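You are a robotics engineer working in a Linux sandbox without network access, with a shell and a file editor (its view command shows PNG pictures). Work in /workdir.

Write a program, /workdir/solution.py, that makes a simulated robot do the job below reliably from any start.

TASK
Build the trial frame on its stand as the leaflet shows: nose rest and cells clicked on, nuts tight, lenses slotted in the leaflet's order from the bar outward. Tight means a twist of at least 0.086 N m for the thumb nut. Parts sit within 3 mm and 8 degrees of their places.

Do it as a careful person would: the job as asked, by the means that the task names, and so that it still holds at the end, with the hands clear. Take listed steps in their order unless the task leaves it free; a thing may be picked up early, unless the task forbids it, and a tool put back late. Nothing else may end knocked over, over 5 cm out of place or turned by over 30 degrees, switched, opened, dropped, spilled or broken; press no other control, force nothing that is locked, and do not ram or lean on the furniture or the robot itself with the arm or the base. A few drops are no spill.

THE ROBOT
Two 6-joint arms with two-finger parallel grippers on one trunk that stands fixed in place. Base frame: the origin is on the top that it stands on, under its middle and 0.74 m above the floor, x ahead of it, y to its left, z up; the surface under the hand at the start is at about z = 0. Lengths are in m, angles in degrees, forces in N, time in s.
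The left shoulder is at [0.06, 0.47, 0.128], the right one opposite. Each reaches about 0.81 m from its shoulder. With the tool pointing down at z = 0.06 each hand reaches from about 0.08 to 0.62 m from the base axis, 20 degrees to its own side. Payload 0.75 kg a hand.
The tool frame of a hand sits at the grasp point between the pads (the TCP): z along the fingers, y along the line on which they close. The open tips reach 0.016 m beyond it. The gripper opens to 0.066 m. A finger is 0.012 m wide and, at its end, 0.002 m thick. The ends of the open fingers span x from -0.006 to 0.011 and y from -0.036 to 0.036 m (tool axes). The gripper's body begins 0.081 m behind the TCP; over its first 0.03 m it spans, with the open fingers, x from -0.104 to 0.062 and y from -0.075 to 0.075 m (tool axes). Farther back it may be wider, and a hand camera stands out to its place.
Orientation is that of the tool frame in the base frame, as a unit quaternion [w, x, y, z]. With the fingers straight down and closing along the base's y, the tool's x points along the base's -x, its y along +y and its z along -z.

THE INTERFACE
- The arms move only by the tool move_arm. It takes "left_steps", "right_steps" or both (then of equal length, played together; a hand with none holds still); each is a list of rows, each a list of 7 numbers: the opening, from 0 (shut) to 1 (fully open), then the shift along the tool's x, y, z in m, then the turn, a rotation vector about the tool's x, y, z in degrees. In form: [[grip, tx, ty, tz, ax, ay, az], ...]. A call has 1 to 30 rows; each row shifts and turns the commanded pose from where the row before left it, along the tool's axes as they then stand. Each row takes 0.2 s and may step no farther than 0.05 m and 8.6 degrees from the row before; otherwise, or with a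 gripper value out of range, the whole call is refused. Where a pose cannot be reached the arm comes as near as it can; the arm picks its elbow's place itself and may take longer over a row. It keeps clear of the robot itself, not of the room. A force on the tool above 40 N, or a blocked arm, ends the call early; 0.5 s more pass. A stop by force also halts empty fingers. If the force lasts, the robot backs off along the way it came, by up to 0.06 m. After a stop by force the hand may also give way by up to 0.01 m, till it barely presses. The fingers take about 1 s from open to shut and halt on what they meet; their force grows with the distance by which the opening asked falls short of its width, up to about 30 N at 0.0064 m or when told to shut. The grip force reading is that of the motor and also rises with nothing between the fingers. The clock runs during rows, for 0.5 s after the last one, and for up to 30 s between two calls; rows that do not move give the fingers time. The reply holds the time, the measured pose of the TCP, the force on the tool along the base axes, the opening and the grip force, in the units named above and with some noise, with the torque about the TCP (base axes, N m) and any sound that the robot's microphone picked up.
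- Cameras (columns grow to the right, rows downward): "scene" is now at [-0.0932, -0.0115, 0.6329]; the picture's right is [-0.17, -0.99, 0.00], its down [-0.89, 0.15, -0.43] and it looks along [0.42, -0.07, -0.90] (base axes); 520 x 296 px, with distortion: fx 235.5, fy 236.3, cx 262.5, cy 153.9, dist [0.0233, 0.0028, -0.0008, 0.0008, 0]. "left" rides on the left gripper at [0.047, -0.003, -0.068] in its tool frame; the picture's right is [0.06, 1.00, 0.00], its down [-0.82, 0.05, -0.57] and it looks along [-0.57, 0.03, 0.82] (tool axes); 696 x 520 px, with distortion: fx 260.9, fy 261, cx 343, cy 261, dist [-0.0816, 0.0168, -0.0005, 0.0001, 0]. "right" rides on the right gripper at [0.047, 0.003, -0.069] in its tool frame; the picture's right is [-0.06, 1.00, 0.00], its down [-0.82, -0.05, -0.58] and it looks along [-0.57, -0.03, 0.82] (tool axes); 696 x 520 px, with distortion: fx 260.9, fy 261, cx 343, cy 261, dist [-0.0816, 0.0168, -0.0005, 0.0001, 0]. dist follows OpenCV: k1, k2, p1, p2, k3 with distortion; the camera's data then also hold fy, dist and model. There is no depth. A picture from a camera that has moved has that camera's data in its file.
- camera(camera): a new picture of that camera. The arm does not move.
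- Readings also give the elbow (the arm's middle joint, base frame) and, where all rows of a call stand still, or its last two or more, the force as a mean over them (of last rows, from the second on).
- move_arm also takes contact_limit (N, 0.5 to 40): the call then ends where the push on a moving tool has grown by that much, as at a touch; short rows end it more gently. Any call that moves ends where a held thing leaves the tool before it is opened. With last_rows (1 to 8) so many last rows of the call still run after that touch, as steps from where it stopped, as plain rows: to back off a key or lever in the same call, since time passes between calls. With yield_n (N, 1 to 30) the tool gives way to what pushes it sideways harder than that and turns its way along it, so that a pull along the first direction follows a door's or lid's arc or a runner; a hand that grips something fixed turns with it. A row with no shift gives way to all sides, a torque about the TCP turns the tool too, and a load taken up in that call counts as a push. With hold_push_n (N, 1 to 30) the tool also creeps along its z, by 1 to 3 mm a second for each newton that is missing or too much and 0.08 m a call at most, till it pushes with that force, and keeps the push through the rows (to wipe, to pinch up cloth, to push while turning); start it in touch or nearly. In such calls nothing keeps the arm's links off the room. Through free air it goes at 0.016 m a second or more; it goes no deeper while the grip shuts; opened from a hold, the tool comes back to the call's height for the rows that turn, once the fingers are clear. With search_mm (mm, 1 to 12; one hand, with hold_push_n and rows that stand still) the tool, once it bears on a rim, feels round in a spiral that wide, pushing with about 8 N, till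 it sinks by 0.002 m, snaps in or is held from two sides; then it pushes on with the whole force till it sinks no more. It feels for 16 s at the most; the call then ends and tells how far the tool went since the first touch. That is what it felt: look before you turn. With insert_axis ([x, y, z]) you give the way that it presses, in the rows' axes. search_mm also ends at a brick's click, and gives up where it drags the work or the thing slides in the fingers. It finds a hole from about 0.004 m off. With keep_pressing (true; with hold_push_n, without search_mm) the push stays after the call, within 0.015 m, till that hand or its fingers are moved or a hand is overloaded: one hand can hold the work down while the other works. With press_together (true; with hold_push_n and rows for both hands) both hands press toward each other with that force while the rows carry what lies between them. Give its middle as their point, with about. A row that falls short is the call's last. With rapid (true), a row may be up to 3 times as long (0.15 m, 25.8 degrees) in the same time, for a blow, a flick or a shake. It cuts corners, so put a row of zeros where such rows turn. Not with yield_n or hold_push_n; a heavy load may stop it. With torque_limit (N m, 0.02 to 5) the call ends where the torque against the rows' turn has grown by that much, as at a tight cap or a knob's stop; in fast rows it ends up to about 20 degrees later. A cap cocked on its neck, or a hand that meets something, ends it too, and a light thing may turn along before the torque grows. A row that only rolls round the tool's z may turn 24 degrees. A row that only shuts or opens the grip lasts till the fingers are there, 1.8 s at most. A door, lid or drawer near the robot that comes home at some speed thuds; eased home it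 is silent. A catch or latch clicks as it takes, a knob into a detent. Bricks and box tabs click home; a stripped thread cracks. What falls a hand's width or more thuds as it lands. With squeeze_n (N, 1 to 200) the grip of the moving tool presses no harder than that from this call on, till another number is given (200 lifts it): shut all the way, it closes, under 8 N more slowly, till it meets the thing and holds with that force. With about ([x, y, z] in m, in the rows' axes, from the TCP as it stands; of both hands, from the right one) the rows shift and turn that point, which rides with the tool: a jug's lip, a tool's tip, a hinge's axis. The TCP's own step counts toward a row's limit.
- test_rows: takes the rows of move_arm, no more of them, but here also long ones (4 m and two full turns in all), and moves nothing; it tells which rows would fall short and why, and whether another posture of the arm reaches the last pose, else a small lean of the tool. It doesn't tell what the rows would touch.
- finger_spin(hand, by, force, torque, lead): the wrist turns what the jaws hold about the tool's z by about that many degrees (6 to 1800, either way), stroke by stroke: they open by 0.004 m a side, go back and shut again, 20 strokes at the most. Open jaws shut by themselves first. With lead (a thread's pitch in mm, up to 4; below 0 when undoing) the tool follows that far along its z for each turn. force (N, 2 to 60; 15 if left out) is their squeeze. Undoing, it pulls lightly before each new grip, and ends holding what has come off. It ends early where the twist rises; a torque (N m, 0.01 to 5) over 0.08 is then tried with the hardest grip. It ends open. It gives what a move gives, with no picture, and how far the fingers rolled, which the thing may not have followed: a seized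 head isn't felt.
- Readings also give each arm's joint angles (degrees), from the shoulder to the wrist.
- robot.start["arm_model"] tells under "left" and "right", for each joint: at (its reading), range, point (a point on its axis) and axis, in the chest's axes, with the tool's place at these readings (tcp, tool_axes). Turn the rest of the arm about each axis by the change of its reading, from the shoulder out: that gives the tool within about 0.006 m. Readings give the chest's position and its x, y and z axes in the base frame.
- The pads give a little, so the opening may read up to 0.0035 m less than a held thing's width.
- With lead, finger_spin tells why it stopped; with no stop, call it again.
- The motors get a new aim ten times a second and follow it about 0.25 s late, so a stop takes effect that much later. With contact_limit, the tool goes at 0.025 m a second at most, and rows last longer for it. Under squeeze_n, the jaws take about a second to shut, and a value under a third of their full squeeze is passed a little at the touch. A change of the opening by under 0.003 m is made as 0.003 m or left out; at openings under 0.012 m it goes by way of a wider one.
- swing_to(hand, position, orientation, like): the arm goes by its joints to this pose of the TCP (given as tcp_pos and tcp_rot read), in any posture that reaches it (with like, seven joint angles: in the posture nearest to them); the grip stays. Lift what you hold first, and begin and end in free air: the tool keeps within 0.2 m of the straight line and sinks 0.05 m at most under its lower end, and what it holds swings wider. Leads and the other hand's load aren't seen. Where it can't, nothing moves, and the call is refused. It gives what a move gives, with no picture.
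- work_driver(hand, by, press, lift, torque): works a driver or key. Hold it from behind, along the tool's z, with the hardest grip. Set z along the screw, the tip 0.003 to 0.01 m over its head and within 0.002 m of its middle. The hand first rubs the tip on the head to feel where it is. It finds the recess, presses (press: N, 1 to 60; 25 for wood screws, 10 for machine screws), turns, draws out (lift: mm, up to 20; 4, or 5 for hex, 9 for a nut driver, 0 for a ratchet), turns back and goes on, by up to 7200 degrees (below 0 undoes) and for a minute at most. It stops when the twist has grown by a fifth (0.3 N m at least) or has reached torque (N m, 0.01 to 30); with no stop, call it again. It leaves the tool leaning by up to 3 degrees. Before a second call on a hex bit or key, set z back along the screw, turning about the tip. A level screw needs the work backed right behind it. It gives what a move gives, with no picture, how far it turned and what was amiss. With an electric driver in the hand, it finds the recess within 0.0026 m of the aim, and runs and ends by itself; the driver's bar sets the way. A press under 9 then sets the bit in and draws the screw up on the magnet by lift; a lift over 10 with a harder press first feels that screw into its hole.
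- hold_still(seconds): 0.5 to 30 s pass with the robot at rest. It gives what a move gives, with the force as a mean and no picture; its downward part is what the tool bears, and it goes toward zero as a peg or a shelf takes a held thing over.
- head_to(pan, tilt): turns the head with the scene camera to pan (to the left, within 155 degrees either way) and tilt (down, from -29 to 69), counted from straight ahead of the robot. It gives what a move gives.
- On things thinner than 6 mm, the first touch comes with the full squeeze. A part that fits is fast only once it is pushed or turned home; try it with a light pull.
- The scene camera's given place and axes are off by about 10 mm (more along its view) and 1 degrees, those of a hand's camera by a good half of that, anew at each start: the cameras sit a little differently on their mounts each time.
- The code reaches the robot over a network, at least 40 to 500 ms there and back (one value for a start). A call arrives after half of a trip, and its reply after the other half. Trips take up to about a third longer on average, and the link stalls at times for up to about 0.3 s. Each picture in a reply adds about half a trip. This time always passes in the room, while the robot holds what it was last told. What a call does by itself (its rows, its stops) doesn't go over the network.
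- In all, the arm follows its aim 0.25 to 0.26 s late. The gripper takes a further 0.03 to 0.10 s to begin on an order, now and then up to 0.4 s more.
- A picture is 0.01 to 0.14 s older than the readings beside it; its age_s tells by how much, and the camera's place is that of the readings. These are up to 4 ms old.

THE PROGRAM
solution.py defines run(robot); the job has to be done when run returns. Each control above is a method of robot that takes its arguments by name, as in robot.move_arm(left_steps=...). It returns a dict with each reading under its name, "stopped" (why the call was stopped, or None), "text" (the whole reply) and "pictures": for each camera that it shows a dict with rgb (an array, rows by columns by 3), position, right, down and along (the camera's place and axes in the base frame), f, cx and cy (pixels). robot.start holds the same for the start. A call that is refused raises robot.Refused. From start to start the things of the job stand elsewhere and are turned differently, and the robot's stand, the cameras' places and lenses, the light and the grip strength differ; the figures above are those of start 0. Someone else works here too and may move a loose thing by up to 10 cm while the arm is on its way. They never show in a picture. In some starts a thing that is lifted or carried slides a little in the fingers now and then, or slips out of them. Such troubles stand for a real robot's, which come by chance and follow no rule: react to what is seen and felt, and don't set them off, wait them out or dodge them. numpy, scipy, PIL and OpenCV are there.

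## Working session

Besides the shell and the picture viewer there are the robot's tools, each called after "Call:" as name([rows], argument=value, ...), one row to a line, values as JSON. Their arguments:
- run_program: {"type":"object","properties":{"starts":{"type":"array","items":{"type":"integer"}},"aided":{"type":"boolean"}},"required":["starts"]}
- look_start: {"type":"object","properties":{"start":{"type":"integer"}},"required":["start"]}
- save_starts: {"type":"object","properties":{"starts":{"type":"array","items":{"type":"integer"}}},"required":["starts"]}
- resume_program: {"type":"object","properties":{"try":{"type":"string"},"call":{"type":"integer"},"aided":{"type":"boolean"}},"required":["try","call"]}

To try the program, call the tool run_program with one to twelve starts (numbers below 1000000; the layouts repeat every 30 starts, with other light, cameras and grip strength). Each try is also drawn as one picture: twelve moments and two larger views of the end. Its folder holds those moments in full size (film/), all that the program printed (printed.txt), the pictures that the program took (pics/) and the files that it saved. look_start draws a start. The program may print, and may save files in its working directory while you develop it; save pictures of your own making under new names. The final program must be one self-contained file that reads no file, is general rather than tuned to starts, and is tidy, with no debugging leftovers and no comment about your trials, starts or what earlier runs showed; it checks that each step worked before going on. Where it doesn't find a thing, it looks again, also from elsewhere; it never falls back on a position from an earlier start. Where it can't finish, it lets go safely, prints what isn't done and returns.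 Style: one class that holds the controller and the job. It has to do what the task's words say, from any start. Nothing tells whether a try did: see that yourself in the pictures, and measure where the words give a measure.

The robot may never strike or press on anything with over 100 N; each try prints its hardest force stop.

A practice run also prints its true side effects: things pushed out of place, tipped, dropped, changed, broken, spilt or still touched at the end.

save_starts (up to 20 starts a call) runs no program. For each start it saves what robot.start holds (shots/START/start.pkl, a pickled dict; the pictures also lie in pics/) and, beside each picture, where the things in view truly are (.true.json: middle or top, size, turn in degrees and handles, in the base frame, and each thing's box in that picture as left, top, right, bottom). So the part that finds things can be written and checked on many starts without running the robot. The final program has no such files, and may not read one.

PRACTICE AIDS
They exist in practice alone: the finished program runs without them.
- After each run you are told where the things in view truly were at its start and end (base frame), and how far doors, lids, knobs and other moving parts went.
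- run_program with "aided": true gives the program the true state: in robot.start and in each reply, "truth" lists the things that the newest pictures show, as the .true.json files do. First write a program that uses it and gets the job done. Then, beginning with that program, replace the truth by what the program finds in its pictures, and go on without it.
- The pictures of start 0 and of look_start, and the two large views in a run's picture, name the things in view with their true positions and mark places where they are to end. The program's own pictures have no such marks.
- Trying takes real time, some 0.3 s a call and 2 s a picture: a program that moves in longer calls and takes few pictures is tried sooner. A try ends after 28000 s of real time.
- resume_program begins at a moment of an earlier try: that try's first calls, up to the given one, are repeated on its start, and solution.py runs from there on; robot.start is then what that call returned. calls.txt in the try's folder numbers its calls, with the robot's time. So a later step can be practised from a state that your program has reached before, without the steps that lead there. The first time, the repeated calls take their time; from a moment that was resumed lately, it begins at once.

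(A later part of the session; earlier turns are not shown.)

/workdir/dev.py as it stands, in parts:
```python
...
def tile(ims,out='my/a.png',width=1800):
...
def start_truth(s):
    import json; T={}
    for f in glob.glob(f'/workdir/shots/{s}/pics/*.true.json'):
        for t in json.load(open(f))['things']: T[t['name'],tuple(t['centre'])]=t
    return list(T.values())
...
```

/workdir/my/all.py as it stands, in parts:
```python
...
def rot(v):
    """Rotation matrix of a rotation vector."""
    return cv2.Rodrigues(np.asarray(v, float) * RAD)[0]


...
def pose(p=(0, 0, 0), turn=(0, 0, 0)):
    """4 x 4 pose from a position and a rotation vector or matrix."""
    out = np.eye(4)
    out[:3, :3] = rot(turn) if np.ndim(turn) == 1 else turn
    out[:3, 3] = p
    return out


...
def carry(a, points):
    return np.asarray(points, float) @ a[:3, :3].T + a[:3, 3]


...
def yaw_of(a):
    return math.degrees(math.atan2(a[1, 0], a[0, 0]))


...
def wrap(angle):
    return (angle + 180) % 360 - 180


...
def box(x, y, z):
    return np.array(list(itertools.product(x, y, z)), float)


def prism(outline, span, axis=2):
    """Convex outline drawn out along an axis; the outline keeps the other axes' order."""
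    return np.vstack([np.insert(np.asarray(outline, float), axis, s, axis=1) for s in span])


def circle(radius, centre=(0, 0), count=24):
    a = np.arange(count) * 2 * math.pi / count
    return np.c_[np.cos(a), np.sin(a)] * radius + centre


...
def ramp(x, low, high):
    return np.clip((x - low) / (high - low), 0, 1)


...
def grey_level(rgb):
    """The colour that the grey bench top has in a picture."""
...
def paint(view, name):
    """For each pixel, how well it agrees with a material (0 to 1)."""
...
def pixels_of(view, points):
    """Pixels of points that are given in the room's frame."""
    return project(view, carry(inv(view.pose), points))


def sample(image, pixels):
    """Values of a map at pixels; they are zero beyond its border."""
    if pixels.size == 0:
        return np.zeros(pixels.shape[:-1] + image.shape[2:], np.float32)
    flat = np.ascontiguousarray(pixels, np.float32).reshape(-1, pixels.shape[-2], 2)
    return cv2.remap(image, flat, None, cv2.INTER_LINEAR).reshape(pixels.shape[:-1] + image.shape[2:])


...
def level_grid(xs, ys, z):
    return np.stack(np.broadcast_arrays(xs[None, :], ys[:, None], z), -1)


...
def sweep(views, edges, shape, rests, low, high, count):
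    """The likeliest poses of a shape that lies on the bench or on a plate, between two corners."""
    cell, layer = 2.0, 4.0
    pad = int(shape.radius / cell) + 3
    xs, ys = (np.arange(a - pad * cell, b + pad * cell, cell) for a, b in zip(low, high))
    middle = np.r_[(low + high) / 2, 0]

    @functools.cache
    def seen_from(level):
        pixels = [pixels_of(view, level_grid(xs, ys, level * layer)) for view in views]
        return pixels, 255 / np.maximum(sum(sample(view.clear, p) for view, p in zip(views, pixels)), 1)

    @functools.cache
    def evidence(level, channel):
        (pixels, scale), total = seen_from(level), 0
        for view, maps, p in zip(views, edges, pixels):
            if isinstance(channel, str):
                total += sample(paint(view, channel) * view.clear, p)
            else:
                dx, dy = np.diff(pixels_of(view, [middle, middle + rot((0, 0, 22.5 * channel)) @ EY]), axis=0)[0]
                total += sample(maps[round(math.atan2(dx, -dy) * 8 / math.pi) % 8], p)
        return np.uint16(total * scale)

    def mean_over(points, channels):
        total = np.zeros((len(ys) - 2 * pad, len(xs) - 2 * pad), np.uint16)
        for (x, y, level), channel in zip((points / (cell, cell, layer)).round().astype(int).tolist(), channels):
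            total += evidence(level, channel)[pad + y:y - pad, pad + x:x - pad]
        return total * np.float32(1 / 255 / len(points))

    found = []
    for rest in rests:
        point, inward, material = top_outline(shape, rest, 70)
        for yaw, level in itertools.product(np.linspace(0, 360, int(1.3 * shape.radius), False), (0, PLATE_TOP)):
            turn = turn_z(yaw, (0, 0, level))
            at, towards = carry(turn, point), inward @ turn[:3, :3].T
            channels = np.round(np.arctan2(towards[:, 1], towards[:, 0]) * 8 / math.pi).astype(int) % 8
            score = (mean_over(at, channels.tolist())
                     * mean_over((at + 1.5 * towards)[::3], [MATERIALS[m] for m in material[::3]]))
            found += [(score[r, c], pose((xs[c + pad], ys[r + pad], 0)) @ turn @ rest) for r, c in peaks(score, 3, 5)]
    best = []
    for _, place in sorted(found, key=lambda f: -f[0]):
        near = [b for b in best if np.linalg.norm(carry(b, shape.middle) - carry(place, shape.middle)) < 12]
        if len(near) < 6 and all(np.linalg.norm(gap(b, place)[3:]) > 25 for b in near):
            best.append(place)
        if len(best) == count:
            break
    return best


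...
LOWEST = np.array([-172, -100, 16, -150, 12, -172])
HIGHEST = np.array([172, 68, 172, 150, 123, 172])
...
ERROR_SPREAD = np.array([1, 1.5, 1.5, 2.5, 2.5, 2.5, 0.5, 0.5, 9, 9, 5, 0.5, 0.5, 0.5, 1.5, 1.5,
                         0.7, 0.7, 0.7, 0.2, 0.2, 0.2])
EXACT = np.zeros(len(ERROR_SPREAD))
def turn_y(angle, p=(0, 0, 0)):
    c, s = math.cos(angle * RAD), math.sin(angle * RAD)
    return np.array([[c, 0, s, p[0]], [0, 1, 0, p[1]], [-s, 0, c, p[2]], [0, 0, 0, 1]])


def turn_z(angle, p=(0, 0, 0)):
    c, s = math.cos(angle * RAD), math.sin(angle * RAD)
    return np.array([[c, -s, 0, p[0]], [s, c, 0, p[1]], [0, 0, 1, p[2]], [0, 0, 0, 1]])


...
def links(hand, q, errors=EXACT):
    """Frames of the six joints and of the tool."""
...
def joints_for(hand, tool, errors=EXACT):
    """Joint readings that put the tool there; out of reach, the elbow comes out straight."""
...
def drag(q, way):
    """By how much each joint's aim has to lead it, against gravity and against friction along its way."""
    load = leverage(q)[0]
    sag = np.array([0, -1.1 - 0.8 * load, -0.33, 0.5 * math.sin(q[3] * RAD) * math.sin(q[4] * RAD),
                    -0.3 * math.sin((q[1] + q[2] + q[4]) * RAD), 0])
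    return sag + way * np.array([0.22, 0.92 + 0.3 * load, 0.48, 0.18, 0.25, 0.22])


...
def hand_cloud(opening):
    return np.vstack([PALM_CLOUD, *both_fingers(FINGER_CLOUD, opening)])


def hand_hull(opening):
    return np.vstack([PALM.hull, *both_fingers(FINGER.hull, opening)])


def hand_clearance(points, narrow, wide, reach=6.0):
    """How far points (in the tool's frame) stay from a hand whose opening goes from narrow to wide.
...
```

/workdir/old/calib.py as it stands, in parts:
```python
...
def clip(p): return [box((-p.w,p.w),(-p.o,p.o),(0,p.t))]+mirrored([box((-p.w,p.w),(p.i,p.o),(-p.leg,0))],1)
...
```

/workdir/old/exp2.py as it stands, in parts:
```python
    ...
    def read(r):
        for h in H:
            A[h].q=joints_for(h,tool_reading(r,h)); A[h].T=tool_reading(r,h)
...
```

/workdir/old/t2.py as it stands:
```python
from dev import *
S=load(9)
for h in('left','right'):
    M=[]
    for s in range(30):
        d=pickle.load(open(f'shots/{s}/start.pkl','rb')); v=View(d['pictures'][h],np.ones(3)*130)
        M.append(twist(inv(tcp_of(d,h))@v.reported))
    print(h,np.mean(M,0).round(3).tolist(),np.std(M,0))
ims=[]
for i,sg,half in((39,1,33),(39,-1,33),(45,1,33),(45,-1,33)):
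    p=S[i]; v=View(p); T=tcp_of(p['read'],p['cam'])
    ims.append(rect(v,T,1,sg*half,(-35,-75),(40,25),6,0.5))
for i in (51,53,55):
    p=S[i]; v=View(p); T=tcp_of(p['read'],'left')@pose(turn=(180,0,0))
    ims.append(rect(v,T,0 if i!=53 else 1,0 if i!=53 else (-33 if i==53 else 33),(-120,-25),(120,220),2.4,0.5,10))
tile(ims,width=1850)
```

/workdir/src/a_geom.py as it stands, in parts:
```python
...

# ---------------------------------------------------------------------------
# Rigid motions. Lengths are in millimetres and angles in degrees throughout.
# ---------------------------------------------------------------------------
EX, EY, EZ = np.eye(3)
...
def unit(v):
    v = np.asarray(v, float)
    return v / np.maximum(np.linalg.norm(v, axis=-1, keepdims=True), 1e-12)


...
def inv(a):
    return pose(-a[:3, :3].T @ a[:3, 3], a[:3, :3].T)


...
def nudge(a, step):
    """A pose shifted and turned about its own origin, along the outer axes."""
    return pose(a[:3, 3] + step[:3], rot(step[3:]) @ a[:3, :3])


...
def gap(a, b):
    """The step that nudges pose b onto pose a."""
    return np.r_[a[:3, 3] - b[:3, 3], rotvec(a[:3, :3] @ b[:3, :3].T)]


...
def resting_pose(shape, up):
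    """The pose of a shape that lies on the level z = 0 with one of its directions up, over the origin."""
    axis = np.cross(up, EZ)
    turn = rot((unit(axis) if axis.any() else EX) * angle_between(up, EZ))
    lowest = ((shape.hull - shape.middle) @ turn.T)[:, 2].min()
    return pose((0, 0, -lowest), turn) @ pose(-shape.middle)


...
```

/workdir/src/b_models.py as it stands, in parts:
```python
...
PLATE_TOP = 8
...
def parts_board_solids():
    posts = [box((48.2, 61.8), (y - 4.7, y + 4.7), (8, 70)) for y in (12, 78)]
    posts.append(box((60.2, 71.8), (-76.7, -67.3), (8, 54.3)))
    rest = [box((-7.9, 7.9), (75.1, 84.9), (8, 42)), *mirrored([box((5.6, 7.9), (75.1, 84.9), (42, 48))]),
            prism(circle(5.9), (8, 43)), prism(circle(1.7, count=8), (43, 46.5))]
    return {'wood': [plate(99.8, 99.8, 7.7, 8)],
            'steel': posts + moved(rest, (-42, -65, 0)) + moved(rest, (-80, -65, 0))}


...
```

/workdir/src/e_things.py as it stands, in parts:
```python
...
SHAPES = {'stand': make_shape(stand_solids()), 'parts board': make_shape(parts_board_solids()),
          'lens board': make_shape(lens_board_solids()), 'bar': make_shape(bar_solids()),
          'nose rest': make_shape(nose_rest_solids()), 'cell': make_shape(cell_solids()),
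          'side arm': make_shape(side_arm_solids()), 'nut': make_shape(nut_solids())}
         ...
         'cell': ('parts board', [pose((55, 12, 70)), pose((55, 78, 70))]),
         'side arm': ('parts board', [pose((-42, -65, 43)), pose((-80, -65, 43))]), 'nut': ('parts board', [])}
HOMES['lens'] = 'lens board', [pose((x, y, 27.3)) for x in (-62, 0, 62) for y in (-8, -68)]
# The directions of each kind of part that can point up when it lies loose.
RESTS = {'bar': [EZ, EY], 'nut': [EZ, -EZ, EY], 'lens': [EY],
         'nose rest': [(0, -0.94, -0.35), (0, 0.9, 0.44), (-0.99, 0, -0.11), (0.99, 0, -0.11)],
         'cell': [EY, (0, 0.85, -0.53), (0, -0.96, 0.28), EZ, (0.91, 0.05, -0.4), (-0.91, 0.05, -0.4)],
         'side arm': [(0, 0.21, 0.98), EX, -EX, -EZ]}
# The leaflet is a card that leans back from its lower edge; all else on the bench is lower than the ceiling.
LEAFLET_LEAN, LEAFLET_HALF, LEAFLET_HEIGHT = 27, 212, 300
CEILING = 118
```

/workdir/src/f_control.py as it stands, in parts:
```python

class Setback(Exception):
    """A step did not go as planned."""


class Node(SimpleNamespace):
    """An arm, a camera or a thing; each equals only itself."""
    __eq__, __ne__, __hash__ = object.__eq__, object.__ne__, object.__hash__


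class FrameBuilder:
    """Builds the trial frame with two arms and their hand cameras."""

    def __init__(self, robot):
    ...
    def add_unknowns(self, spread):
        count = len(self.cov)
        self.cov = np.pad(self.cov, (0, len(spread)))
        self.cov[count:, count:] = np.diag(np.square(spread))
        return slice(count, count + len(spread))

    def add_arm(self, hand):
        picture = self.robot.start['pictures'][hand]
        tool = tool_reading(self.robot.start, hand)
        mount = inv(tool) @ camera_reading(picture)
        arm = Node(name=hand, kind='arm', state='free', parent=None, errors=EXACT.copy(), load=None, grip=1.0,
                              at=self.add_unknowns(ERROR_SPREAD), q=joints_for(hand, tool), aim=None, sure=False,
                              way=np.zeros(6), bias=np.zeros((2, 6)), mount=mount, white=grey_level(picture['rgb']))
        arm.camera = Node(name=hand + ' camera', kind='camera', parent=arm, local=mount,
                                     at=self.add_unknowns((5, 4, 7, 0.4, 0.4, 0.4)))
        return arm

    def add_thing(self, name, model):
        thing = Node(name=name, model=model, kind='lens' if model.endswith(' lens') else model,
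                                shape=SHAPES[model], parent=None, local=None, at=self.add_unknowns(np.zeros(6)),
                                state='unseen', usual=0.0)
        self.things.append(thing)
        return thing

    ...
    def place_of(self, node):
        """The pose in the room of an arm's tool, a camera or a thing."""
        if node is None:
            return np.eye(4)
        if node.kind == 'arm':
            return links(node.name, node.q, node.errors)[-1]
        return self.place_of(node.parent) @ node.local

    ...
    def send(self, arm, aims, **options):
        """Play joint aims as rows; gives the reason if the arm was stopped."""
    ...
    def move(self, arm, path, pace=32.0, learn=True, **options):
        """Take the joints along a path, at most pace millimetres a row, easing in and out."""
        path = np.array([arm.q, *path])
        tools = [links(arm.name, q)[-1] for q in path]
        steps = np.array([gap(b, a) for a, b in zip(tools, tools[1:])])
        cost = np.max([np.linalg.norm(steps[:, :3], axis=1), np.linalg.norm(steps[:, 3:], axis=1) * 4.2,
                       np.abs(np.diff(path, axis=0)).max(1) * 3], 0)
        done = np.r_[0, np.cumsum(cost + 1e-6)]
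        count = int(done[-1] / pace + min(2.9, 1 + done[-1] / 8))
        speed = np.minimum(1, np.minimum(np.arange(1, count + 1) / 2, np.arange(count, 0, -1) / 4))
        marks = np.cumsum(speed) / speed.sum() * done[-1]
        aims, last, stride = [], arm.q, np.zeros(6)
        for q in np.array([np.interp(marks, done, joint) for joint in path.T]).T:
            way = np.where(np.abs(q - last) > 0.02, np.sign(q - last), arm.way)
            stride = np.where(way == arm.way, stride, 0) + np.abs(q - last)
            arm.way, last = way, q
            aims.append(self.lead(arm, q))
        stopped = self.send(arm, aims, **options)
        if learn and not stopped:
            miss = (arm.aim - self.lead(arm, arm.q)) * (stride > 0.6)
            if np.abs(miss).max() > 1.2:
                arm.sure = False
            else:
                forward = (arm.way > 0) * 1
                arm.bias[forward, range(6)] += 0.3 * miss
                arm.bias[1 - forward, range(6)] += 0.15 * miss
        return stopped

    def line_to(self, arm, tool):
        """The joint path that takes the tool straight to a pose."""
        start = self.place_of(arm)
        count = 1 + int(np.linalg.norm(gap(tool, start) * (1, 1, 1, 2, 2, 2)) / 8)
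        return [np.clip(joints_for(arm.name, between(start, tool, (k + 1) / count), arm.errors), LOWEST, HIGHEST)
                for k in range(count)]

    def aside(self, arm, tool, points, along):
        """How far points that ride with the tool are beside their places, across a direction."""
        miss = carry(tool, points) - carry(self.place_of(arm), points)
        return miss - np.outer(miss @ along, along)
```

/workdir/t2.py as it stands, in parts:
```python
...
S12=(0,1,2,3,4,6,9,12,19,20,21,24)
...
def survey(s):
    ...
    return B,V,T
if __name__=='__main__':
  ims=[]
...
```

View /workdir/my/a.png

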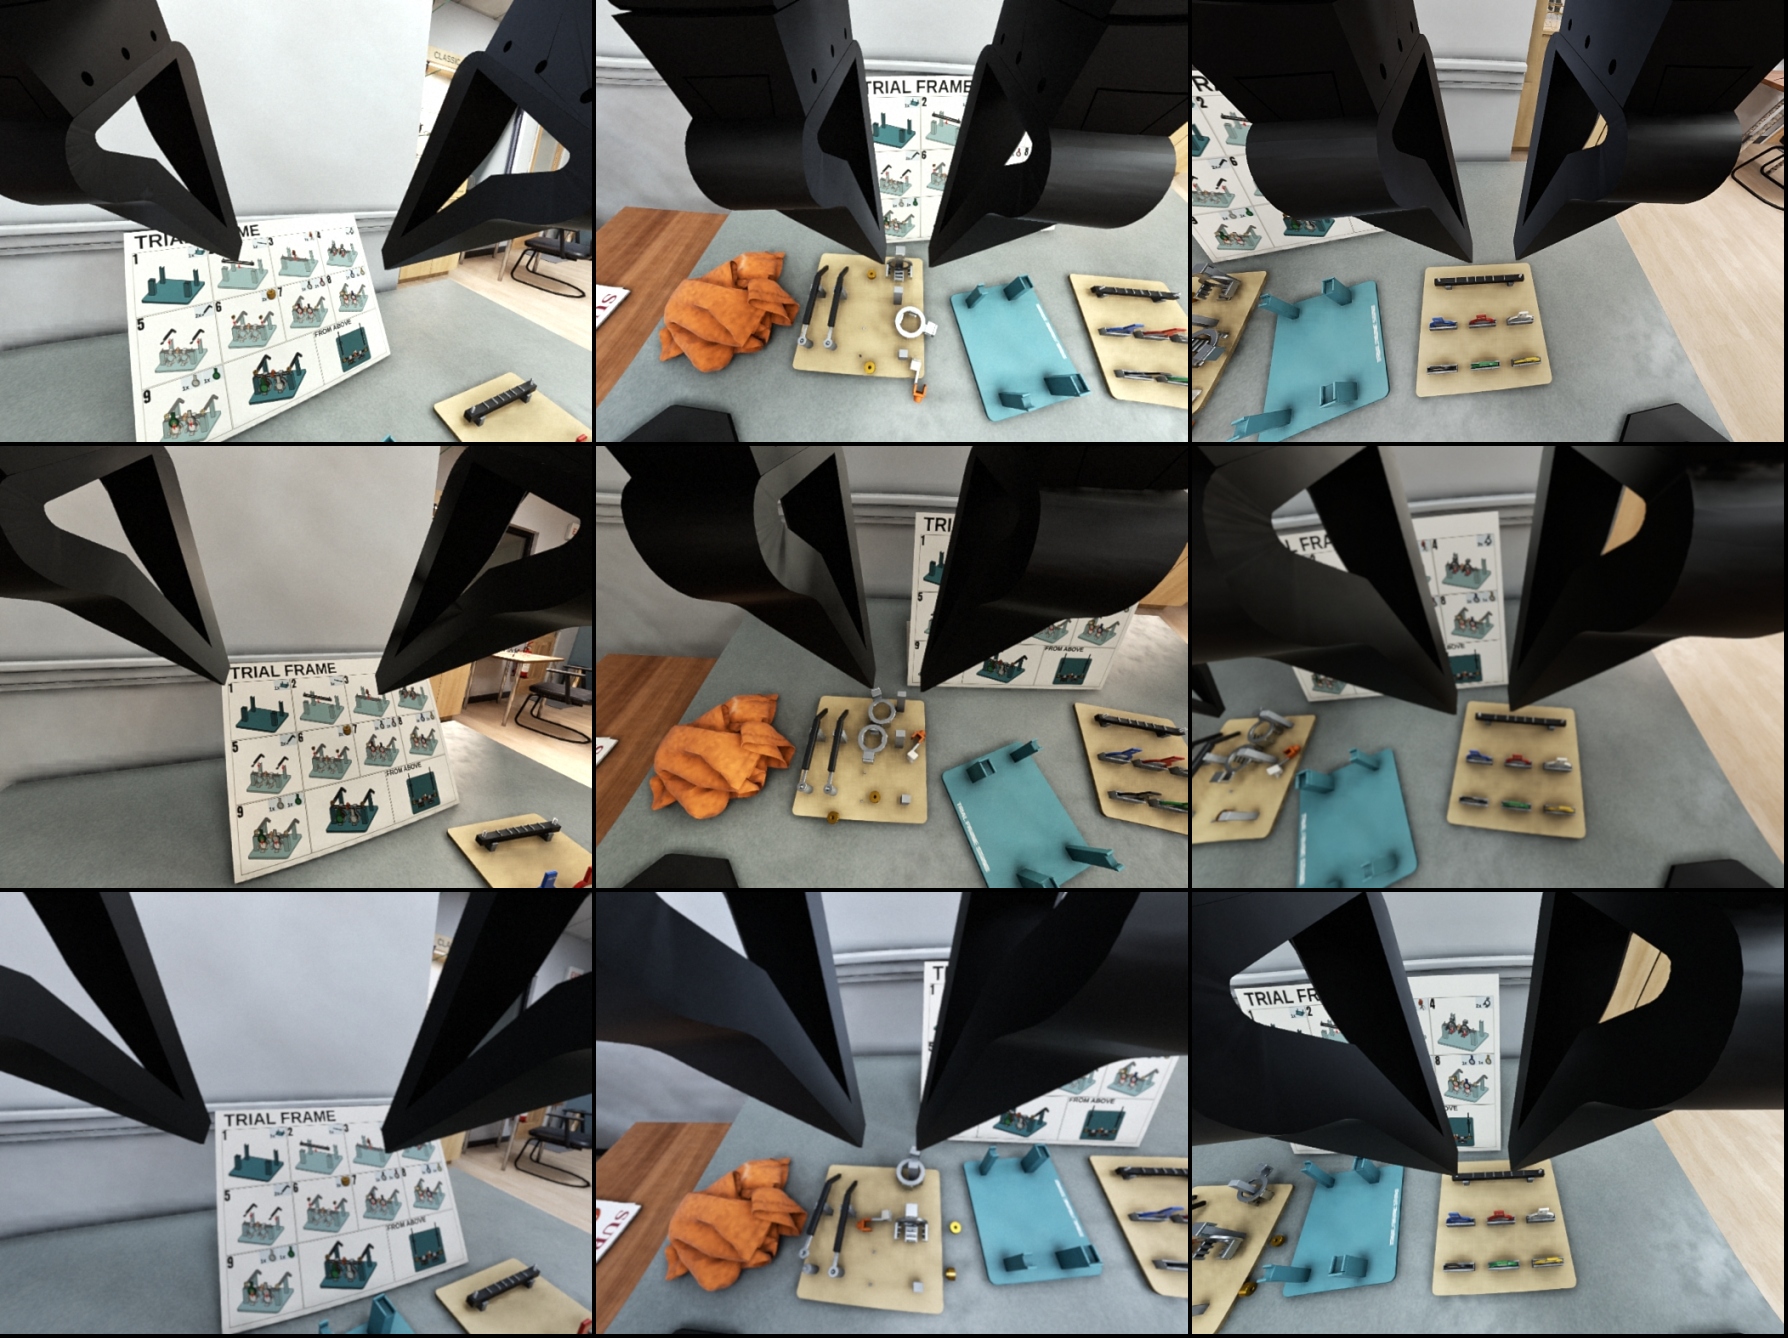

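```bash
cd /workdir && cat > t3.py <<'E'
exec(open('dev.py').read())
for s in range(30):
    T=start_truth(s); d={}
    for t in T: d.setdefault(t['name'],t)
    if 'trial lens board' in d and 'bridge bar' in d:
        print(s,[round(wrap(d[n]['yaw']-d['trial lens board']['yaw'])) for n in d if 'lens' in n and 'cell' not in n or 'bar' in n],end='; ')
print({t['name'] for s in range(30) for t in start_truth(s)})
print([t for t in start_truth(0)][:3])
E
python t3.py
```

```text
0 [0, 0, 0, 0, 0, 0, 0, 0]; 2 [0, 0, 0, 0, 0, 0, 0, 0]; 3 [0, 0, 0, 0, 0, 0, 0, 0]; 5 [0, 0, 0, 0, 0, 0, 0, 0]; 7 [0, 0, 0, 0, 0, 0, 0, 0]; 8 [0, 0, 0, 0, 0, 0, 0, 0]; 9 [0, 0, 0, 0, 0, 0, 0, 0]; 10 [0, 0, 0, 0, 0, 0, 0, 0]; 11 [0, 0, 0, 0, 0, 0, 0, 0]; 12 [0, 0, 0, 0, 0, 0, 0, 0]; 13 [0, 0, 0, 0, 0, 0, 0, 0]; 15 [0, 0, 0, 0, 0, 0, 0, 0]; 17 [0, 0, 0, 0, 0, 0, 0, 0]; 18 [0, 0, 0, 0, 0, 0, 0, 0]; 21 [0, 0, 0, 0, 0, 0, 0, 0]; 23 [0, 0, 0, 0, 0, 0, 0, 0]; 24 [0, 0, 0, 0, 0, 0, 0, 0]; 26 [0, 0, 0, 0, 0, 0, 0, 0]; 27 [0, 0, 0, 0, 0, 0, 0, 0]; 29 [0, 0, 0, 0, 0, 0, 0, 0]; {'minus cylinder lens', 'thumb nut', 'plus cylinder lens', 'trial lens board', 'side arm', 'trial frame stand', 'frame parts board', 'filter lens', 'prism lens', 'minus sphere lens', 'nose rest', 'bridge bar', 'plus sphere lens', 'lens cell'}
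[{'name': 'trial frame stand', 'centre': [0.295, 0.013, 0.041], 'size': [0.184, 0.16, 0.082], 'yaw': 15.0, 'tilt': 0, 'foot_top_z': [0.0, 0.082], 'box': [87, -9, 326, 207]}, {'name': 'bridge bar', 'centre': [0.382, -0.227, 0.032], 'size': [0.156, 0.01, 0.023], 'yaw': -91.0, 'tilt': 0, 'foot_top_z': [0.02, 0.043], 'box': [-11, 161, 95, 187]}, {'name': 'side arm', 'centre': [0.325, 0.34, 0.033], 'size': [0.013, 0.14, 0.039], 'yaw': -88.0, 'tilt': 0, 'foot_top_z': [0.014, 0.053], 'box': [506, 83, 603, 225]}]
```

```bash
cd /workdir && cat > t3.py <<'E'
exec(open('t2.py').read().split("if __name__")[0])
from scipy.optimize import least_squares
B,V,T=survey(4); v=V[2]
c=np.array([(222,664),(431,656),(461,804),(234,882)],float)-(0,446); c=(np.array([696,520])-0.5)-(c+0.5)/0.85
def card(p): return turn_z(p[2],(p[0],p[1],0))@turn_y(p[3])
def f(p): return (pixels_of(v,carry(card(p),[(0,p[4],p[5]),(0,-p[4],p[5]),(0,-p[4],p[6]),(0,p[4],p[6])]))-c).ravel()
r=least_squares(lambda p:f(np.r_[p,0]),[480,50,0,27,210,300]); print(r.x,r.fun)
p=np.r_[r.x,0]
u,w=np.meshgrid(np.arange(230,-230,-0.5),np.arange(320,-20,-0.5))
px=pixels_of(v,carry(card(p),np.stack([0*u,u,w],-1)))
a=np.uint8(sample(np.float32(v.rgb),px))[:,:,::-1].copy(); b=np.uint8(255*np.dstack([sample(paint(v,'teal'),px)]*3))
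for im in (a,b):
    for k in range(-200,201,50): cv2.putText(im,str(k),(int((230-k)*2)-10,675),0,0.45,(0,0,255),1); cv2.line(im,(int((230-k)*2),640),(int((230-k)*2),660),(0,0,255))
    for k in range(0,301,50): cv2.putText(im,str(k),(0,int((320-k)*2)),0,0.45,(0,0,255),1); cv2.line(im,(25,int((320-k)*2)),(40,int((320-k)*2)),(0,0,255))
tile([a,b],width=1900)
E
python t3.py
```

```text
[459.05 -35.07   1.69  27.35 216.68 301.18] [-0.4   1.4  -0.05 -1.99  0.22  0.53  0.27 -0.39]
```

View /workdir/my/a.png

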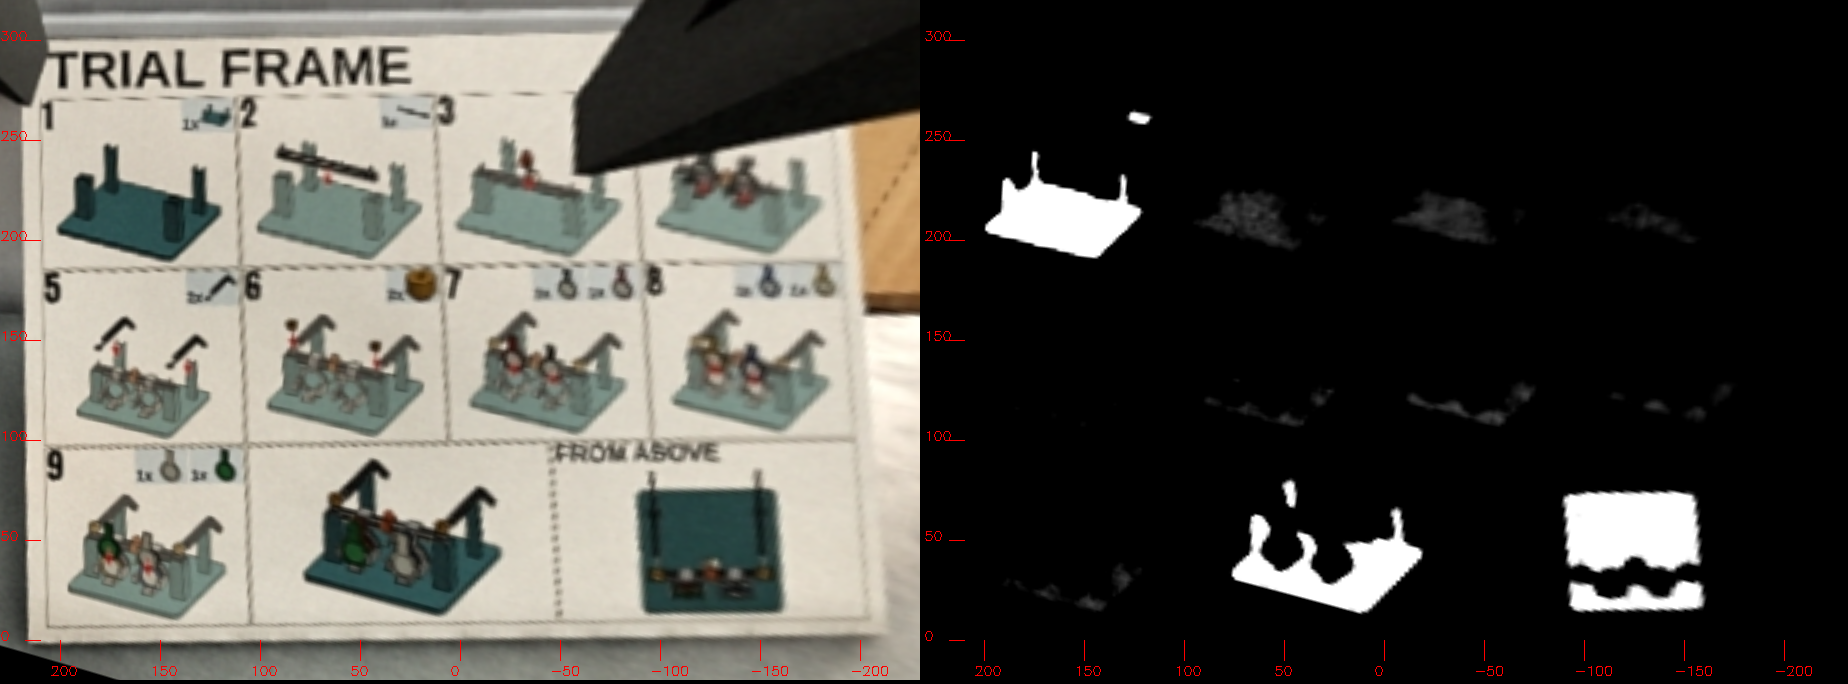

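```bash
cd /workdir && python - <<'E'
s=open('src/e_things.py').read()
s=s.replace("""LEAFLET_LEAN, LEAFLET_HALF, LEAFLET_HEIGHT = 27, 212, 300
CEILING = 118
""","""LEAFLET_LEAN, LEAFLET_HALF, LEAFLET_HEIGHT = 27, 214, 300
LEAFLET_DRAWINGS = [(153, 38), (25, 42), (-128, 42)] + [(y, z) for y in (153, 52, -50, -151) for z in (124, 212)]
CEILING = 118


def leaflet_pose(view):
    \"\"\"The pose of the leaflet's lower edge, found by its dark drawings on light paper; None if not in view.\"\"\"
    around = [(-15, 0), (15, 0), (0, -6), (-45, 6), (45, 6), (0, -28)]
    spots = carry(turn_y(LEAFLET_LEAN), [(0, y + dy, z + dz) for y, z in LEAFLET_DRAWINGS for dy, dz in around])
    feet = level_grid(np.arange(340, 640, 5.0), np.arange(-220, 320, 5.0), 0).reshape(-1, 1, 3)
    light, found = np.log(cv2.GaussianBlur(view.grey, (0, 0), 1.5) + 10), []
    for yaw in range(-30, 31, 2):
        pixels = pixels_of(view, feet + spots @ rot((0, 0, yaw)).T)
        level, clear = (sample(image, pixels).reshape(len(feet), -1, 6) for image in (light, view.clear))
        contrast = np.minimum(level[..., 3:].min(2) - level[..., :3].max(2), level[..., 3:].min(2) - level.max(2) + 0.4)
        score = np.mean(ramp(contrast, 0, 0.35) * clear.min(2), 1)
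        found.append((score.max(), yaw, score.argmax()))
    score, yaw, k = max(found)
    return turn_z(yaw, feet[k, 0]) if score > 0.35 else None
""")
s=s.replace("""'side arm': ('parts board', [pose((-42, -65, 43)), pose((-80, -65, 43))]), 'nut': ('parts board', [])}""",
"""'side arm': ('parts board', [pose((-42, -65, 43)), pose((-80, -65, 43))]),
         'nut': ('parts board', [pose((2, -75, PLATE_TOP)), pose((2, -35, PLATE_TOP))])}""")
open('src/e_things.py','w').write(s)
s=open('src/b_models.py').read()
s=s.replace("""    posts.append(box((60.2, 71.8), (-76.7, -67.3), (8, 54.3)))
""","""    posts.append(box((60.2, 71.8), (-76.7, -67.3), (8, 54.3)))
    posts += [prism(circle(1.7, (2, y), 8), (8, 12)) for y in (-75, -35)]
""")
open('src/b_models.py','w').write(s)
E
cat > t3.py <<'E'
exec(open('t2.py').read().split("if __name__")[0])
import inspect
src=open('src/e_things.py').read(); exec(src[src.index('def leaflet_pose'):].replace("return turn_z(yaw, feet[k, 0]) if score > 0.35 else None","return turn_z(yaw, feet[k, 0]),score"))
ims=[]
for s in S12:
    B,V,T=survey(s); t=time.time(); P,sc=leaflet_pose(V[2]); print(s,P[:2,3],round(yaw_of(P)),round(sc,2),'others',[round(leaflet_pose(V[k])[1],2) for k in (0,1)],round(time.time()-t))
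    im=np.uint8(V[2].rgb)[:,:,::-1].copy(); px=pixels_of(V[2],carry(P@turn_y(27),[(0,214,0),(0,214,300),(0,-214,300),(0,-214,0)])); cv2.polylines(im,[np.int32(px)],True,(0,0,255),2)
    ims.append(cv2.resize(im[::-1,::-1][200:],None,fx=0.5,fy=0.5,interpolation=cv2.INTER_AREA))
tile(ims,width=1420)
E
python t3.py
```

```text
0 [500.  75.] 10 0.6 others [np.float32(0.15), np.float32(0.12)] 4
1 [480. -35.] 2 0.67 others [np.float32(0.19), np.float32(0.1)] 5
2 [500.  75.] -6 0.56 others [np.float32(0.21), np.float32(0.17)] 6
3 [470.  30.] 0 0.73 others [np.float32(0.25), np.float32(0.16)] 4
4 [455. -25.] 2 0.8 others [np.float32(0.2), np.float32(0.18)] 5
6 [455. -15.] 4 0.68 others [np.float32(0.15), np.float32(0.13)] 4
9 [490. -35.] -2 0.66 others [np.float32(0.2), np.float32(0.14)] 4
12 [485.  60.] 0 0.68 others [np.float32(0.14), np.float32(0.21)] 5
19 [460. -20.] 0 0.64 others [np.float32(0.15), np.float32(0.2)] 5
20 [465.  60.] 2 0.75 others [np.float32(0.2), np.float32(0.18)] 5
21 [465.  55.] -4 0.67 others [np.float32(0.19), np.float32(0.26)] 5
24 [500. -20.] 12 0.68 others [np.float32(0.17), np.float32(0.17)] 4
```

```bash
cd /workdir
python - <<'E'
s=open('src/e_things.py').read()
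s=s.replace("""# The leaflet is a card""","""# Where each kind of part may be pinched: the middle between the fingers, the closing axis, the width and a cost.
PINCHES = {
    'bar': [((x, 0, -4), EY, 9.8, abs(x) / 2) for x in (0, -30, 30)] + [((x, 0, -5.9), EZ, 11.8, 15) for x in (-14, 14)],
    'nose rest': [((0, 0, -1.5), EY, 16.7, 0), ((0, 0, 0), EX, 11.8, 5), ((0, 0, 10), EX, 10.3, 15),
                  ((0, 0, 10), EY, 10.3, 15), ((0, 7.6, -18), EX, 5.8, 15)],
    'cell': [((0, 0, -1.5), EY, 16.7, 0), ((0, -16, -39), EX, 45.8, 0), ((0, 0, -1), EX, 15.6, 10),
             ((0, -20, -56), EX, 16.4, 25), ((0, -7.3, -16), EY, 3.3, 25)],
    'side arm': [((0, y, 6), EX, 8.8, abs(y - 55) / 3) for y in (35, 55, 90)]
                + [((0, y, 4.9), EZ, 9.4, abs(y - 60) / 3) for y in (35, 60, 88)],
    'nut': [((0, 0, 8.5), EX, 15.6, 0)],
    'lens': [((0, 0, 40), EY, 2.7, 0), ((0, 0, 26), EY, 2.7, 10), ((0, 0, -13), EY, 2.7, 20), ((0, 0, 0), EX, 37.7, 10),
             ((0, 0, 34), EX, 13.4, 25)]}
# The point of the tool that goes to a pinch's middle.
BITE = np.array([2.5, 0, 11])
# How each kind goes in: the height at which it meets its seat, how far behind the seat it comes down till then,
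# the most that it may be dropped, the points that have to be in line, and how it may lie once it is in.
SEATS = {kind: SimpleNamespace(entry=entry, behind=behind, drop=drop, keys=np.array(keys, float), play=play)
         for kind, entry, behind, drop, keys, play in (
             ('bar', 8, 0, 0, [(-70, 0, -12), (70, 0, -12)], (0.6, 0.4, 0.3, 1, 0.2, 0.3)),
             ('nose rest', 11, 6, 0, [(-6, 0, -11), (6, 0, -11)], (1, 0.4, 0.4, 1, 1, 1)),
             ('cell', 11, -7, 0, [(-8, 0, -11), (8, 0, -11)], (1, 0.4, 0.4, 1, 1, 1)),
             ('side arm', 11, 0, 0, [(0, 0, 0), (0, 80, 0)], (0.6, 0.6, 0.3, 0.4, 1, 0.6)),
             ('nut', 8, 0, 0, [(0, 0, 0)], (0.4, 0.4, 3, 2, 2, 0.1)),
             ('lens', 15.5, -3, 9, [(-17, 0, -8), (17, 0, -8)], (0.8, 0.6, 0.4, 1.5, 3, 1.5)))}
# The leaflet is a card""")
s+='''

@functools.cache
def grasps_of(model, kind):
    """The ways to hold a kind of part: poses of the tool in its frame, at every slant about each closing axis."""
    grasps = []
    for (middle, axis, width, cost), slant, flip in itertools.product(PINCHES[kind], range(0, 360, 15), (1, -1)):
        y, z = flip * axis, rot(slant * axis) @ np.roll(axis, 1)
        tool = pose(middle, np.c_[np.cross(y, z), y, z]) @ pose(-BITE)
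        if hand_clearance(carry(inv(tool), SHAPES[model].cloud), width + 1.4, width + 8) > 0.2:
            grasps.append(Node(tool=tool, width=width, cost=cost))
    return grasps


def turns_of(kind):
    """The turns that leave a kind of part as it was."""
    return [turn_z(angle) for angle in range(0, 180 if kind == 'nut' else 1, 30)]


@functools.cache
def hands_apart(giver, taker):
    """The least room between a hand that holds a part and one that comes along its own axis to take it."""
    if giver.tool[:3, 2] @ taker.tool[:3, 2] > 0.55:
        return 0.0
    least = 8.0
    for back in (0, 10, 25, 50):
        relative = inv(giver.tool) @ taker.tool @ pose((0, 0, -back))
        least = min(least, hand_clearance(carry(relative, hand_cloud(taker.width + 12)), giver.width, giver.width + 8, 8))
        if least > 0:
            least = min(least, hand_clearance(carry(inv(relative), hand_cloud(giver.width)), taker.width, taker.width + 12, 8))
        if least <= 0:
            break
    return least


@functools.cache
def rests_for(model, kind, grasp):
    """The resting poses in which a part can be laid on the bench, or taken from it, with a grasp."""
    rests = [resting_pose(SHAPES[model], unit(up)) for up in STEADY[kind]]
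    return {k: rest for k, rest in enumerate(rests) if (rest @ grasp.tool)[2, 2] < -0.6
            and abs((rest @ grasp.tool)[2, 1]) < 0.2 and carry(rest @ grasp.tool, hand_hull(grasp.width + 12))[:, 2].min() > 0.6}
'''
s=s.replace("""# Where each kind of part may be pinched""","""# Those of them in which it is safe to lay the part down for a new grip.
STEADY = {'bar': RESTS['bar'], 'nut': RESTS['nut'], 'lens': [], 'nose rest': RESTS['nose rest'],
          'cell': RESTS['cell'][:3], 'side arm': RESTS['side arm'][:3]}
# Where each kind of part may be pinched""")
open('src/e_things.py','w').write(s)

s=open('src/f_control.py').read()
s=s.replace("""        stopped = self.send(arm, aims, **options)
        if learn""","""        stopped = self.send(arm, aims, **options)
        arm.wanted, arm.trim = path[-1], np.zeros(6)
        if learn""")
s=s.replace("""                arm.bias[1 - forward, range(6)] += 0.15 * miss
        return stopped
""","""                arm.bias[1 - forward, range(6)] += 0.15 * miss
        arm.offset = arm.bias[(arm.way > 0) * 1, range(6)]
        return stopped

    def inch(self, arm, tool, key, along, steer=True):
        \"\"\"One short stage of an approach along a direction; gives the reason if the arm was stopped.

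        While it steers, it makes up for what the last stage missed at a key point of the tool.
        \"\"\"
        def joints(place):
            return np.clip(joints_for(arm.name, place @ pose(-key), arm.errors), LOWEST, HIGHEST)

        here, last, goal = (place @ pose(key) for place in (
            self.place_of(arm), links(arm.name, arm.wanted, arm.errors)[-1], tool))
        shift, turn = np.split(gap(last, here), 2)
        miss = np.r_[shift - 0.7 * along * (shift @ along), along * (turn @ along)]
        if steer:
            arm.trim = arm.trim + 0.5 * miss
            arm.way = np.clip((joints(nudge(here, miss + gap(goal, last))) - arm.q) / 0.08, -1, 1)
        else:
            arm.way = np.clip((joints(goal) - arm.wanted) / 0.04, -1, 1)
        start, end = joints(nudge(last, arm.trim)), joints(nudge(goal, arm.trim))
        arm.wanted = joints(goal)
        return self.send(arm, [q + drag(q, arm.way) + arm.offset for q in ((start + 2 * end) / 3, end)])

    def set_grip(self, arm, opening):
        arm.grip = min(1.0, opening / 66)
        self.send(arm, [arm.aim])
""")
s=s.replace("""        arm = Node(name=hand, kind='arm', state='free', parent=None, errors=EXACT.copy(), load=None, grip=1.0,
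                              at=self.add_unknowns(ERROR_SPREAD), q=joints_for(hand, tool), aim=None, sure=False,
                              way=np.zeros(6), bias=np.zeros((2, 6)), mount=mount, white=grey_level(picture['rgb']))
        arm.camera = Node(name=hand + ' camera', kind='camera', parent=arm, local=mount,
                                     at=self.add_unknowns((5, 4, 7, 0.4, 0.4, 0.4)))""","""        arm = Node(name=hand, kind='arm', state='free', parent=None, errors=EXACT.copy(), load=None, grip=1.0,
                   at=self.add_unknowns(ERROR_SPREAD), q=joints_for(hand, tool), aim=None, sure=False,
                   way=np.zeros(6), bias=np.zeros((2, 6)), mount=mount, white=grey_level(picture['rgb']))
        arm.camera = Node(name=hand + ' camera', kind='camera', parent=arm, local=mount,
                          at=self.add_unknowns((5, 4, 7, 0.4, 0.4, 0.4)))""")
s=s.replace("""        thing = Node(name=name, model=model, kind='lens' if model.endswith(' lens') else model,
                                shape=SHAPES[model], parent=None, local=None, at=self.add_unknowns(np.zeros(6)),
                                state='unseen', usual=0.0)""","""        thing = Node(name=name, model=model, kind='lens' if model.endswith(' lens') else model, base=base, goal=goal,
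                     shape=SHAPES[model], parent=None, local=None, at=self.add_unknowns(np.zeros(6)), state='unseen')""")
s=s.replace("def add_thing(self, name, model):","def add_thing(self, name, model, base=None, goal=None):")
s=s.replace('''class Setback(Exception):
    """A step did not go as planned."""


class Node(SimpleNamespace):
    """An arm, a camera or a thing; each equals only itself."""
    __eq__, __ne__, __hash__ = object.__eq__, object.__ne__, object.__hash__


''','''class Setback(Exception):
    """A step did not go as planned."""


''')
open('src/f_control.py','w').write(s)
s=open('src/a_geom.py').read()
s=s.replace("""# ---------------------------------------------------------------------------
# Rigid motions.""",'''
class Node(SimpleNamespace):
    """A record that equals only itself: an arm, a camera, a thing or a grasp."""
    __eq__, __ne__, __hash__ = object.__eq__, object.__ne__, object.__hash__


# ---------------------------------------------------------------------------
# Rigid motions.''')
open('src/a_geom.py','w').write(s)
E
cat > t3.py <<'E'
exec(open('dev.py').read())
for m in ['bar','nose rest','cell','side arm','nut','red lens']:
    k='lens' if 'lens' in m else m; t=time.time(); G=grasps_of(m,k)
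    print(m,len(G),round(time.time()-t,1))
    for p in PINCHES[k]:
        g=[g for g in G if np.allclose(carry(g.tool,BITE),p[0]) and g.width==p[2] and g.tool[:3,1]@p[1]>0.5]
        a=np.array([np.roll(p[1],1),np.cross(p[1],np.roll(p[1],1))]); print('  ',p[0],p[1],[round(math.degrees(math.atan2(*(a@x.tool[:3,2])[::-1]))) for x in g])
    t=time.time(); n=sum(hands_apart(a,b)>4 for a in G[::7] for b in G[::5]); print('   pairs',n,len(G[::7])*len(G[::5]),round(time.time()-t,1),'rests',[sum(r in rests_for(m,k,g) for g in G) for r in range(len(STEADY[k]))])
for s in range(30):
    T=start_truth(s); print(s,[(t['name'][:6],t['tilt']) for t in {(t['name'],tuple(np.round(t['centre'],2))):t for t in T}.values() if t['name'] in('lens cell','nose rest','thumb nut') ],end='; ')
E
python t3.py
```

```text
bar 110 0.1
   (0, 0, -4) [0. 1. 0.] [0, 15, 30, 45, 60, 75, 90, 135, 150, 165, 180, -165, -150, -135, -120, -105, -45, -30, -15]
   (-30, 0, -4) [0. 1. 0.] [0, 15, 30, 45, 60, 75, 90, 105, 120, 135, 150, 165, 180, -165, -150, -135, -30, -15]
   (30, 0, -4) [0. 1. 0.] [0, 15, 30, 45, 150, 165, 180, -165, -150, -135, -120, -105, -90, -75, -60, -45, -30, -15]
   (-14, 0, -5.9) [0. 0. 1.] []
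   (14, 0, -5.9) [0. 0. 1.] []
   pairs 132 352 0.2 rests [24, 0]
nose rest 58 0.1
   (0, 0, -1.5) [0. 1. 0.] [150, 165, 180, -165, -150, -135, -120, -105]
   (0, 0, 0) [1. 0. 0.] [0, 15, 30, 45, 60, 150, 165, 180, -165, -150, -135, -120, -105, -90, -75, -60, -45, -30, -15]
   (0, 0, 10) [1. 0. 0.] [-90]
   (0, 0, 10) [0. 1. 0.] [180]
   (0, 7.6, -18) [1. 0. 0.] []
   pairs 0 108 0.0 rests [13, 13, 0, 0]
cell 122 0.1
   (0, 0, -1.5) [0. 1. 0.] [105, 165, 180, -165, -150, -135, -120, -105]
   (0, -16, -39) [1. 0. 0.] [0, 15, 30, 45, 60, 75, 90, 105, 120, 135, 150, 165, 180, -165, -150, -135, -120, -105, -90, -75, -60, -45, -30, -15]
   (0, 0, -1) [1. 0. 0.] [0, 120, 135, 150, 165, 180, -165, -150, -135, -120, -105, -90, -75, -60, -45, -30, -15]
   (0, -20, -56) [1. 0. 0.] [0, 15, 30, 45, 60, 75, 90, 105, 120]
   (0, -7.3, -16) [0. 1. 0.] [90, -90]
   pairs 164 450 0.3 rests [28, 29, 31]
side arm 208 0.1
   (0, 35, 6) [1. 0. 0.] [45, 60, 75, 90, 105, 120, -150, -135, -120, -105, -90, -75, -60, -45, -30]
   (0, 55, 6) [1. 0. 0.] [45, 60, 75, 90, 105, 120, 135, 150, -165, -150, -135, -120, -105, -90, -75, -60, -45, -30]
   (0, 90, 6) [1. 0. 0.] [60, 75, 90, 105, 120, 135, 150, 165, 180, -165, -150, -135, -120, -105, -90, -75, -60, -45, -30]
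   (0, 35, 4.9) [0. 0. 1.] [0, 15, 30, 45, 60, 75, 90, 105, 120, 135, 150, 165, 180, -165, -150, -135, -120, -45, -30, -15]
   (0, 60, 4.9) [0. 0. 1.] [0, 15, 30, 45, 60, 75, 90, 105, 120, 135, 150, 165, 180, -165, -150, -135, -45, -30, -15]
   (0, 88, 4.9) [0. 0. 1.] [0, 15, 30, 45, 60, 135, 150, 165, 180, -165, -150, -30, -15]
   pairs 365 1260 0.7 rests [41, 6, 6]
nut 48 0.0
   (0, 0, 8.5) [1. 0. 0.] [0, 15, 30, 45, 60, 75, 90, 105, 120, 135, 150, 165, 180, -165, -150, -135, -120, -105, -90, -75, -60, -45, -30, -15]
   pairs 0 70 0.0 rests [12, 0, 8]
red lens 228 0.1
   (0, 0, 40) [0. 1. 0.] [0, 15, 30, 45, 60, 75, 90, 105, 120, 135, 150, 165, 180, -165, -150, -135, -120, -105, -90, -75, -60, -45, -30, -15]
   (0, 0, 26) [0. 1. 0.] [0, 15, 30, 45, 60, 75, 90, 105, 120, 135, 150, 165, 180, -165, -150, -135, -120, -105, -90, -75, -60, -45, -30, -15]
   (0, 0, -13) [0. 1. 0.] [0, 15, 30, 45, 60, 75, 90, 105, 120, 135, 150, 165, 180, -165, -150, -135, -120, -105, -90, -75, -60, -45, -30, -15]
   (0, 0, 0) [1. 0. 0.] [0, 15, 30, 45, 60, 75, 90, 105, 120, 135, 150, 165, 180, -165, -150, -135, -120, -105, -90, -75, -60, -45, -30, -15]
   (0, 0, 34) [1. 0. 0.] [0, 15, 30, 135, 150, 165, 180, -165, -150, -135, -120, -105, -90, -75, -60, -45, -30, -15]
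   pairs 305 1518 0.6 rests []
0 [('nose r', 105), ('lens c', 1), ('thumb ', 0), ('lens c', 90), ('thumb ', 0)]; 1 [('nose r', 96), ('lens c', 125), ('thumb ', 90), ('lens c', 1), ('thumb ', 0)]; 2 [('nose r', 96), ('lens c', 1), ('thumb ', 0), ('lens c', 1), ('thumb ', 0)]; 3 [('nose r', 111), ('lens c', 115), ('thumb ', 0), ('lens c', 90), ('thumb ', 0)]; 4 [('nose r', 96), ('lens c', 90), ('thumb ', 0), ('lens c', 90), ('thumb ', 0)]; 5 [('nose r', 105), ('lens c', 1), ('thumb ', 90), ('lens c', 1), ('thumb ', 0)]; 6 [('nose r', 87), ('lens c', 90), ('thumb ', 0), ('lens c', 1), ('thumb ', 0)]; 7 [('nose r', 105), ('lens c', 1), ('thumb ', 0), ('lens c', 90), ('thumb ', 0)]; 8 [('nose r', 96), ('lens c', 90), ('thumb ', 0), ('lens c', 1), ('thumb ', 0)]; 9 [('nose r', 84), ('lens c', 90), ('thumb ', 0), ('lens c', 119), ('thumb ', 0)]; 10 [('nose r', 96), ('lens c', 1), ('thumb ', 0), ('lens c', 1), ('thumb ', 0)]; 11 [('nose r', 91), ('lens c', 115), ('thumb ', 0), ('lens c', 1), ('thumb ', 0)]; 12 [('nose r', 96), ('lens c', 1), ('thumb ', 0), ('lens c', 90), ('thumb ', 90)]; 13 [('nose r', 85), ('lens c', 90), ('thumb ', 180), ('lens c', 1), ('thumb ', 0)]; 14 [('nose r', 96), ('lens c', 90), ('thumb ', 0), ('lens c', 125), ('thumb ', 90)]; 15 [('nose r', 84), ('lens c', 90), ('thumb ', 0), ('lens c', 125), ('thumb ', 0)]; 16 [('nose r', 1), ('lens c', 1), ('thumb ', 0), ('lens c', 1), ('thumb ', 0)]; 17 [('nose r', 96), ('lens c', 90), ('thumb ', 0), ('lens c', 90), ('thumb ', 0)]; 18 [('nose r', 105), ('lens c', 115), ('thumb ', 0), ('lens c', 90), ('thumb ', 0)]; 19 [('nose r', 96), ('lens c', 90), ('thumb ', 90), ('lens c', 1), ('thumb ', 0)]; 20 [('nose r', 96), ('lens c', 90), ('thumb ', 90), ('lens c', 115), ('thumb ', 0)]; 21 [('nose r', 96), ('lens c', 1),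 ('thumb ', 0), ('lens c', 1), ('thumb ', 0)]; 22 [('nose r', 1), ('lens c', 90), ('thumb ', 0), ('lens c', 115), ('thumb ', 0)]; 23 [('nose r', 96), ('lens c', 115), ('thumb ', 0), ('lens c', 125), ('thumb ', 0)]; 24 [('nose r', 1), ('lens c', 1), ('thumb ', 0), ('lens c', 1), ('thumb ', 0)]; 25 [('nose r', 96), ('lens c', 90), ('thumb ', 0), ('lens c', 1), ('thumb ', 0)]; 26 [('nose r', 84), ('lens c', 115), ('thumb ', 0), ('lens c', 1), ('thumb ', 0)]; 27 [('nose r', 1), ('lens c', 90), ('thumb ', 0), ('lens c', 90), ('thumb ', 0)]; 28 [('nose r', 1), ('lens c', 125), ('thumb ', 0), ('lens c', 1), ('thumb ', 90)]; 29 [('nose r', 96), ('lens c', 1), ('thumb ', 0), ('lens c', 1), ('thumb ', 0)]; 
```

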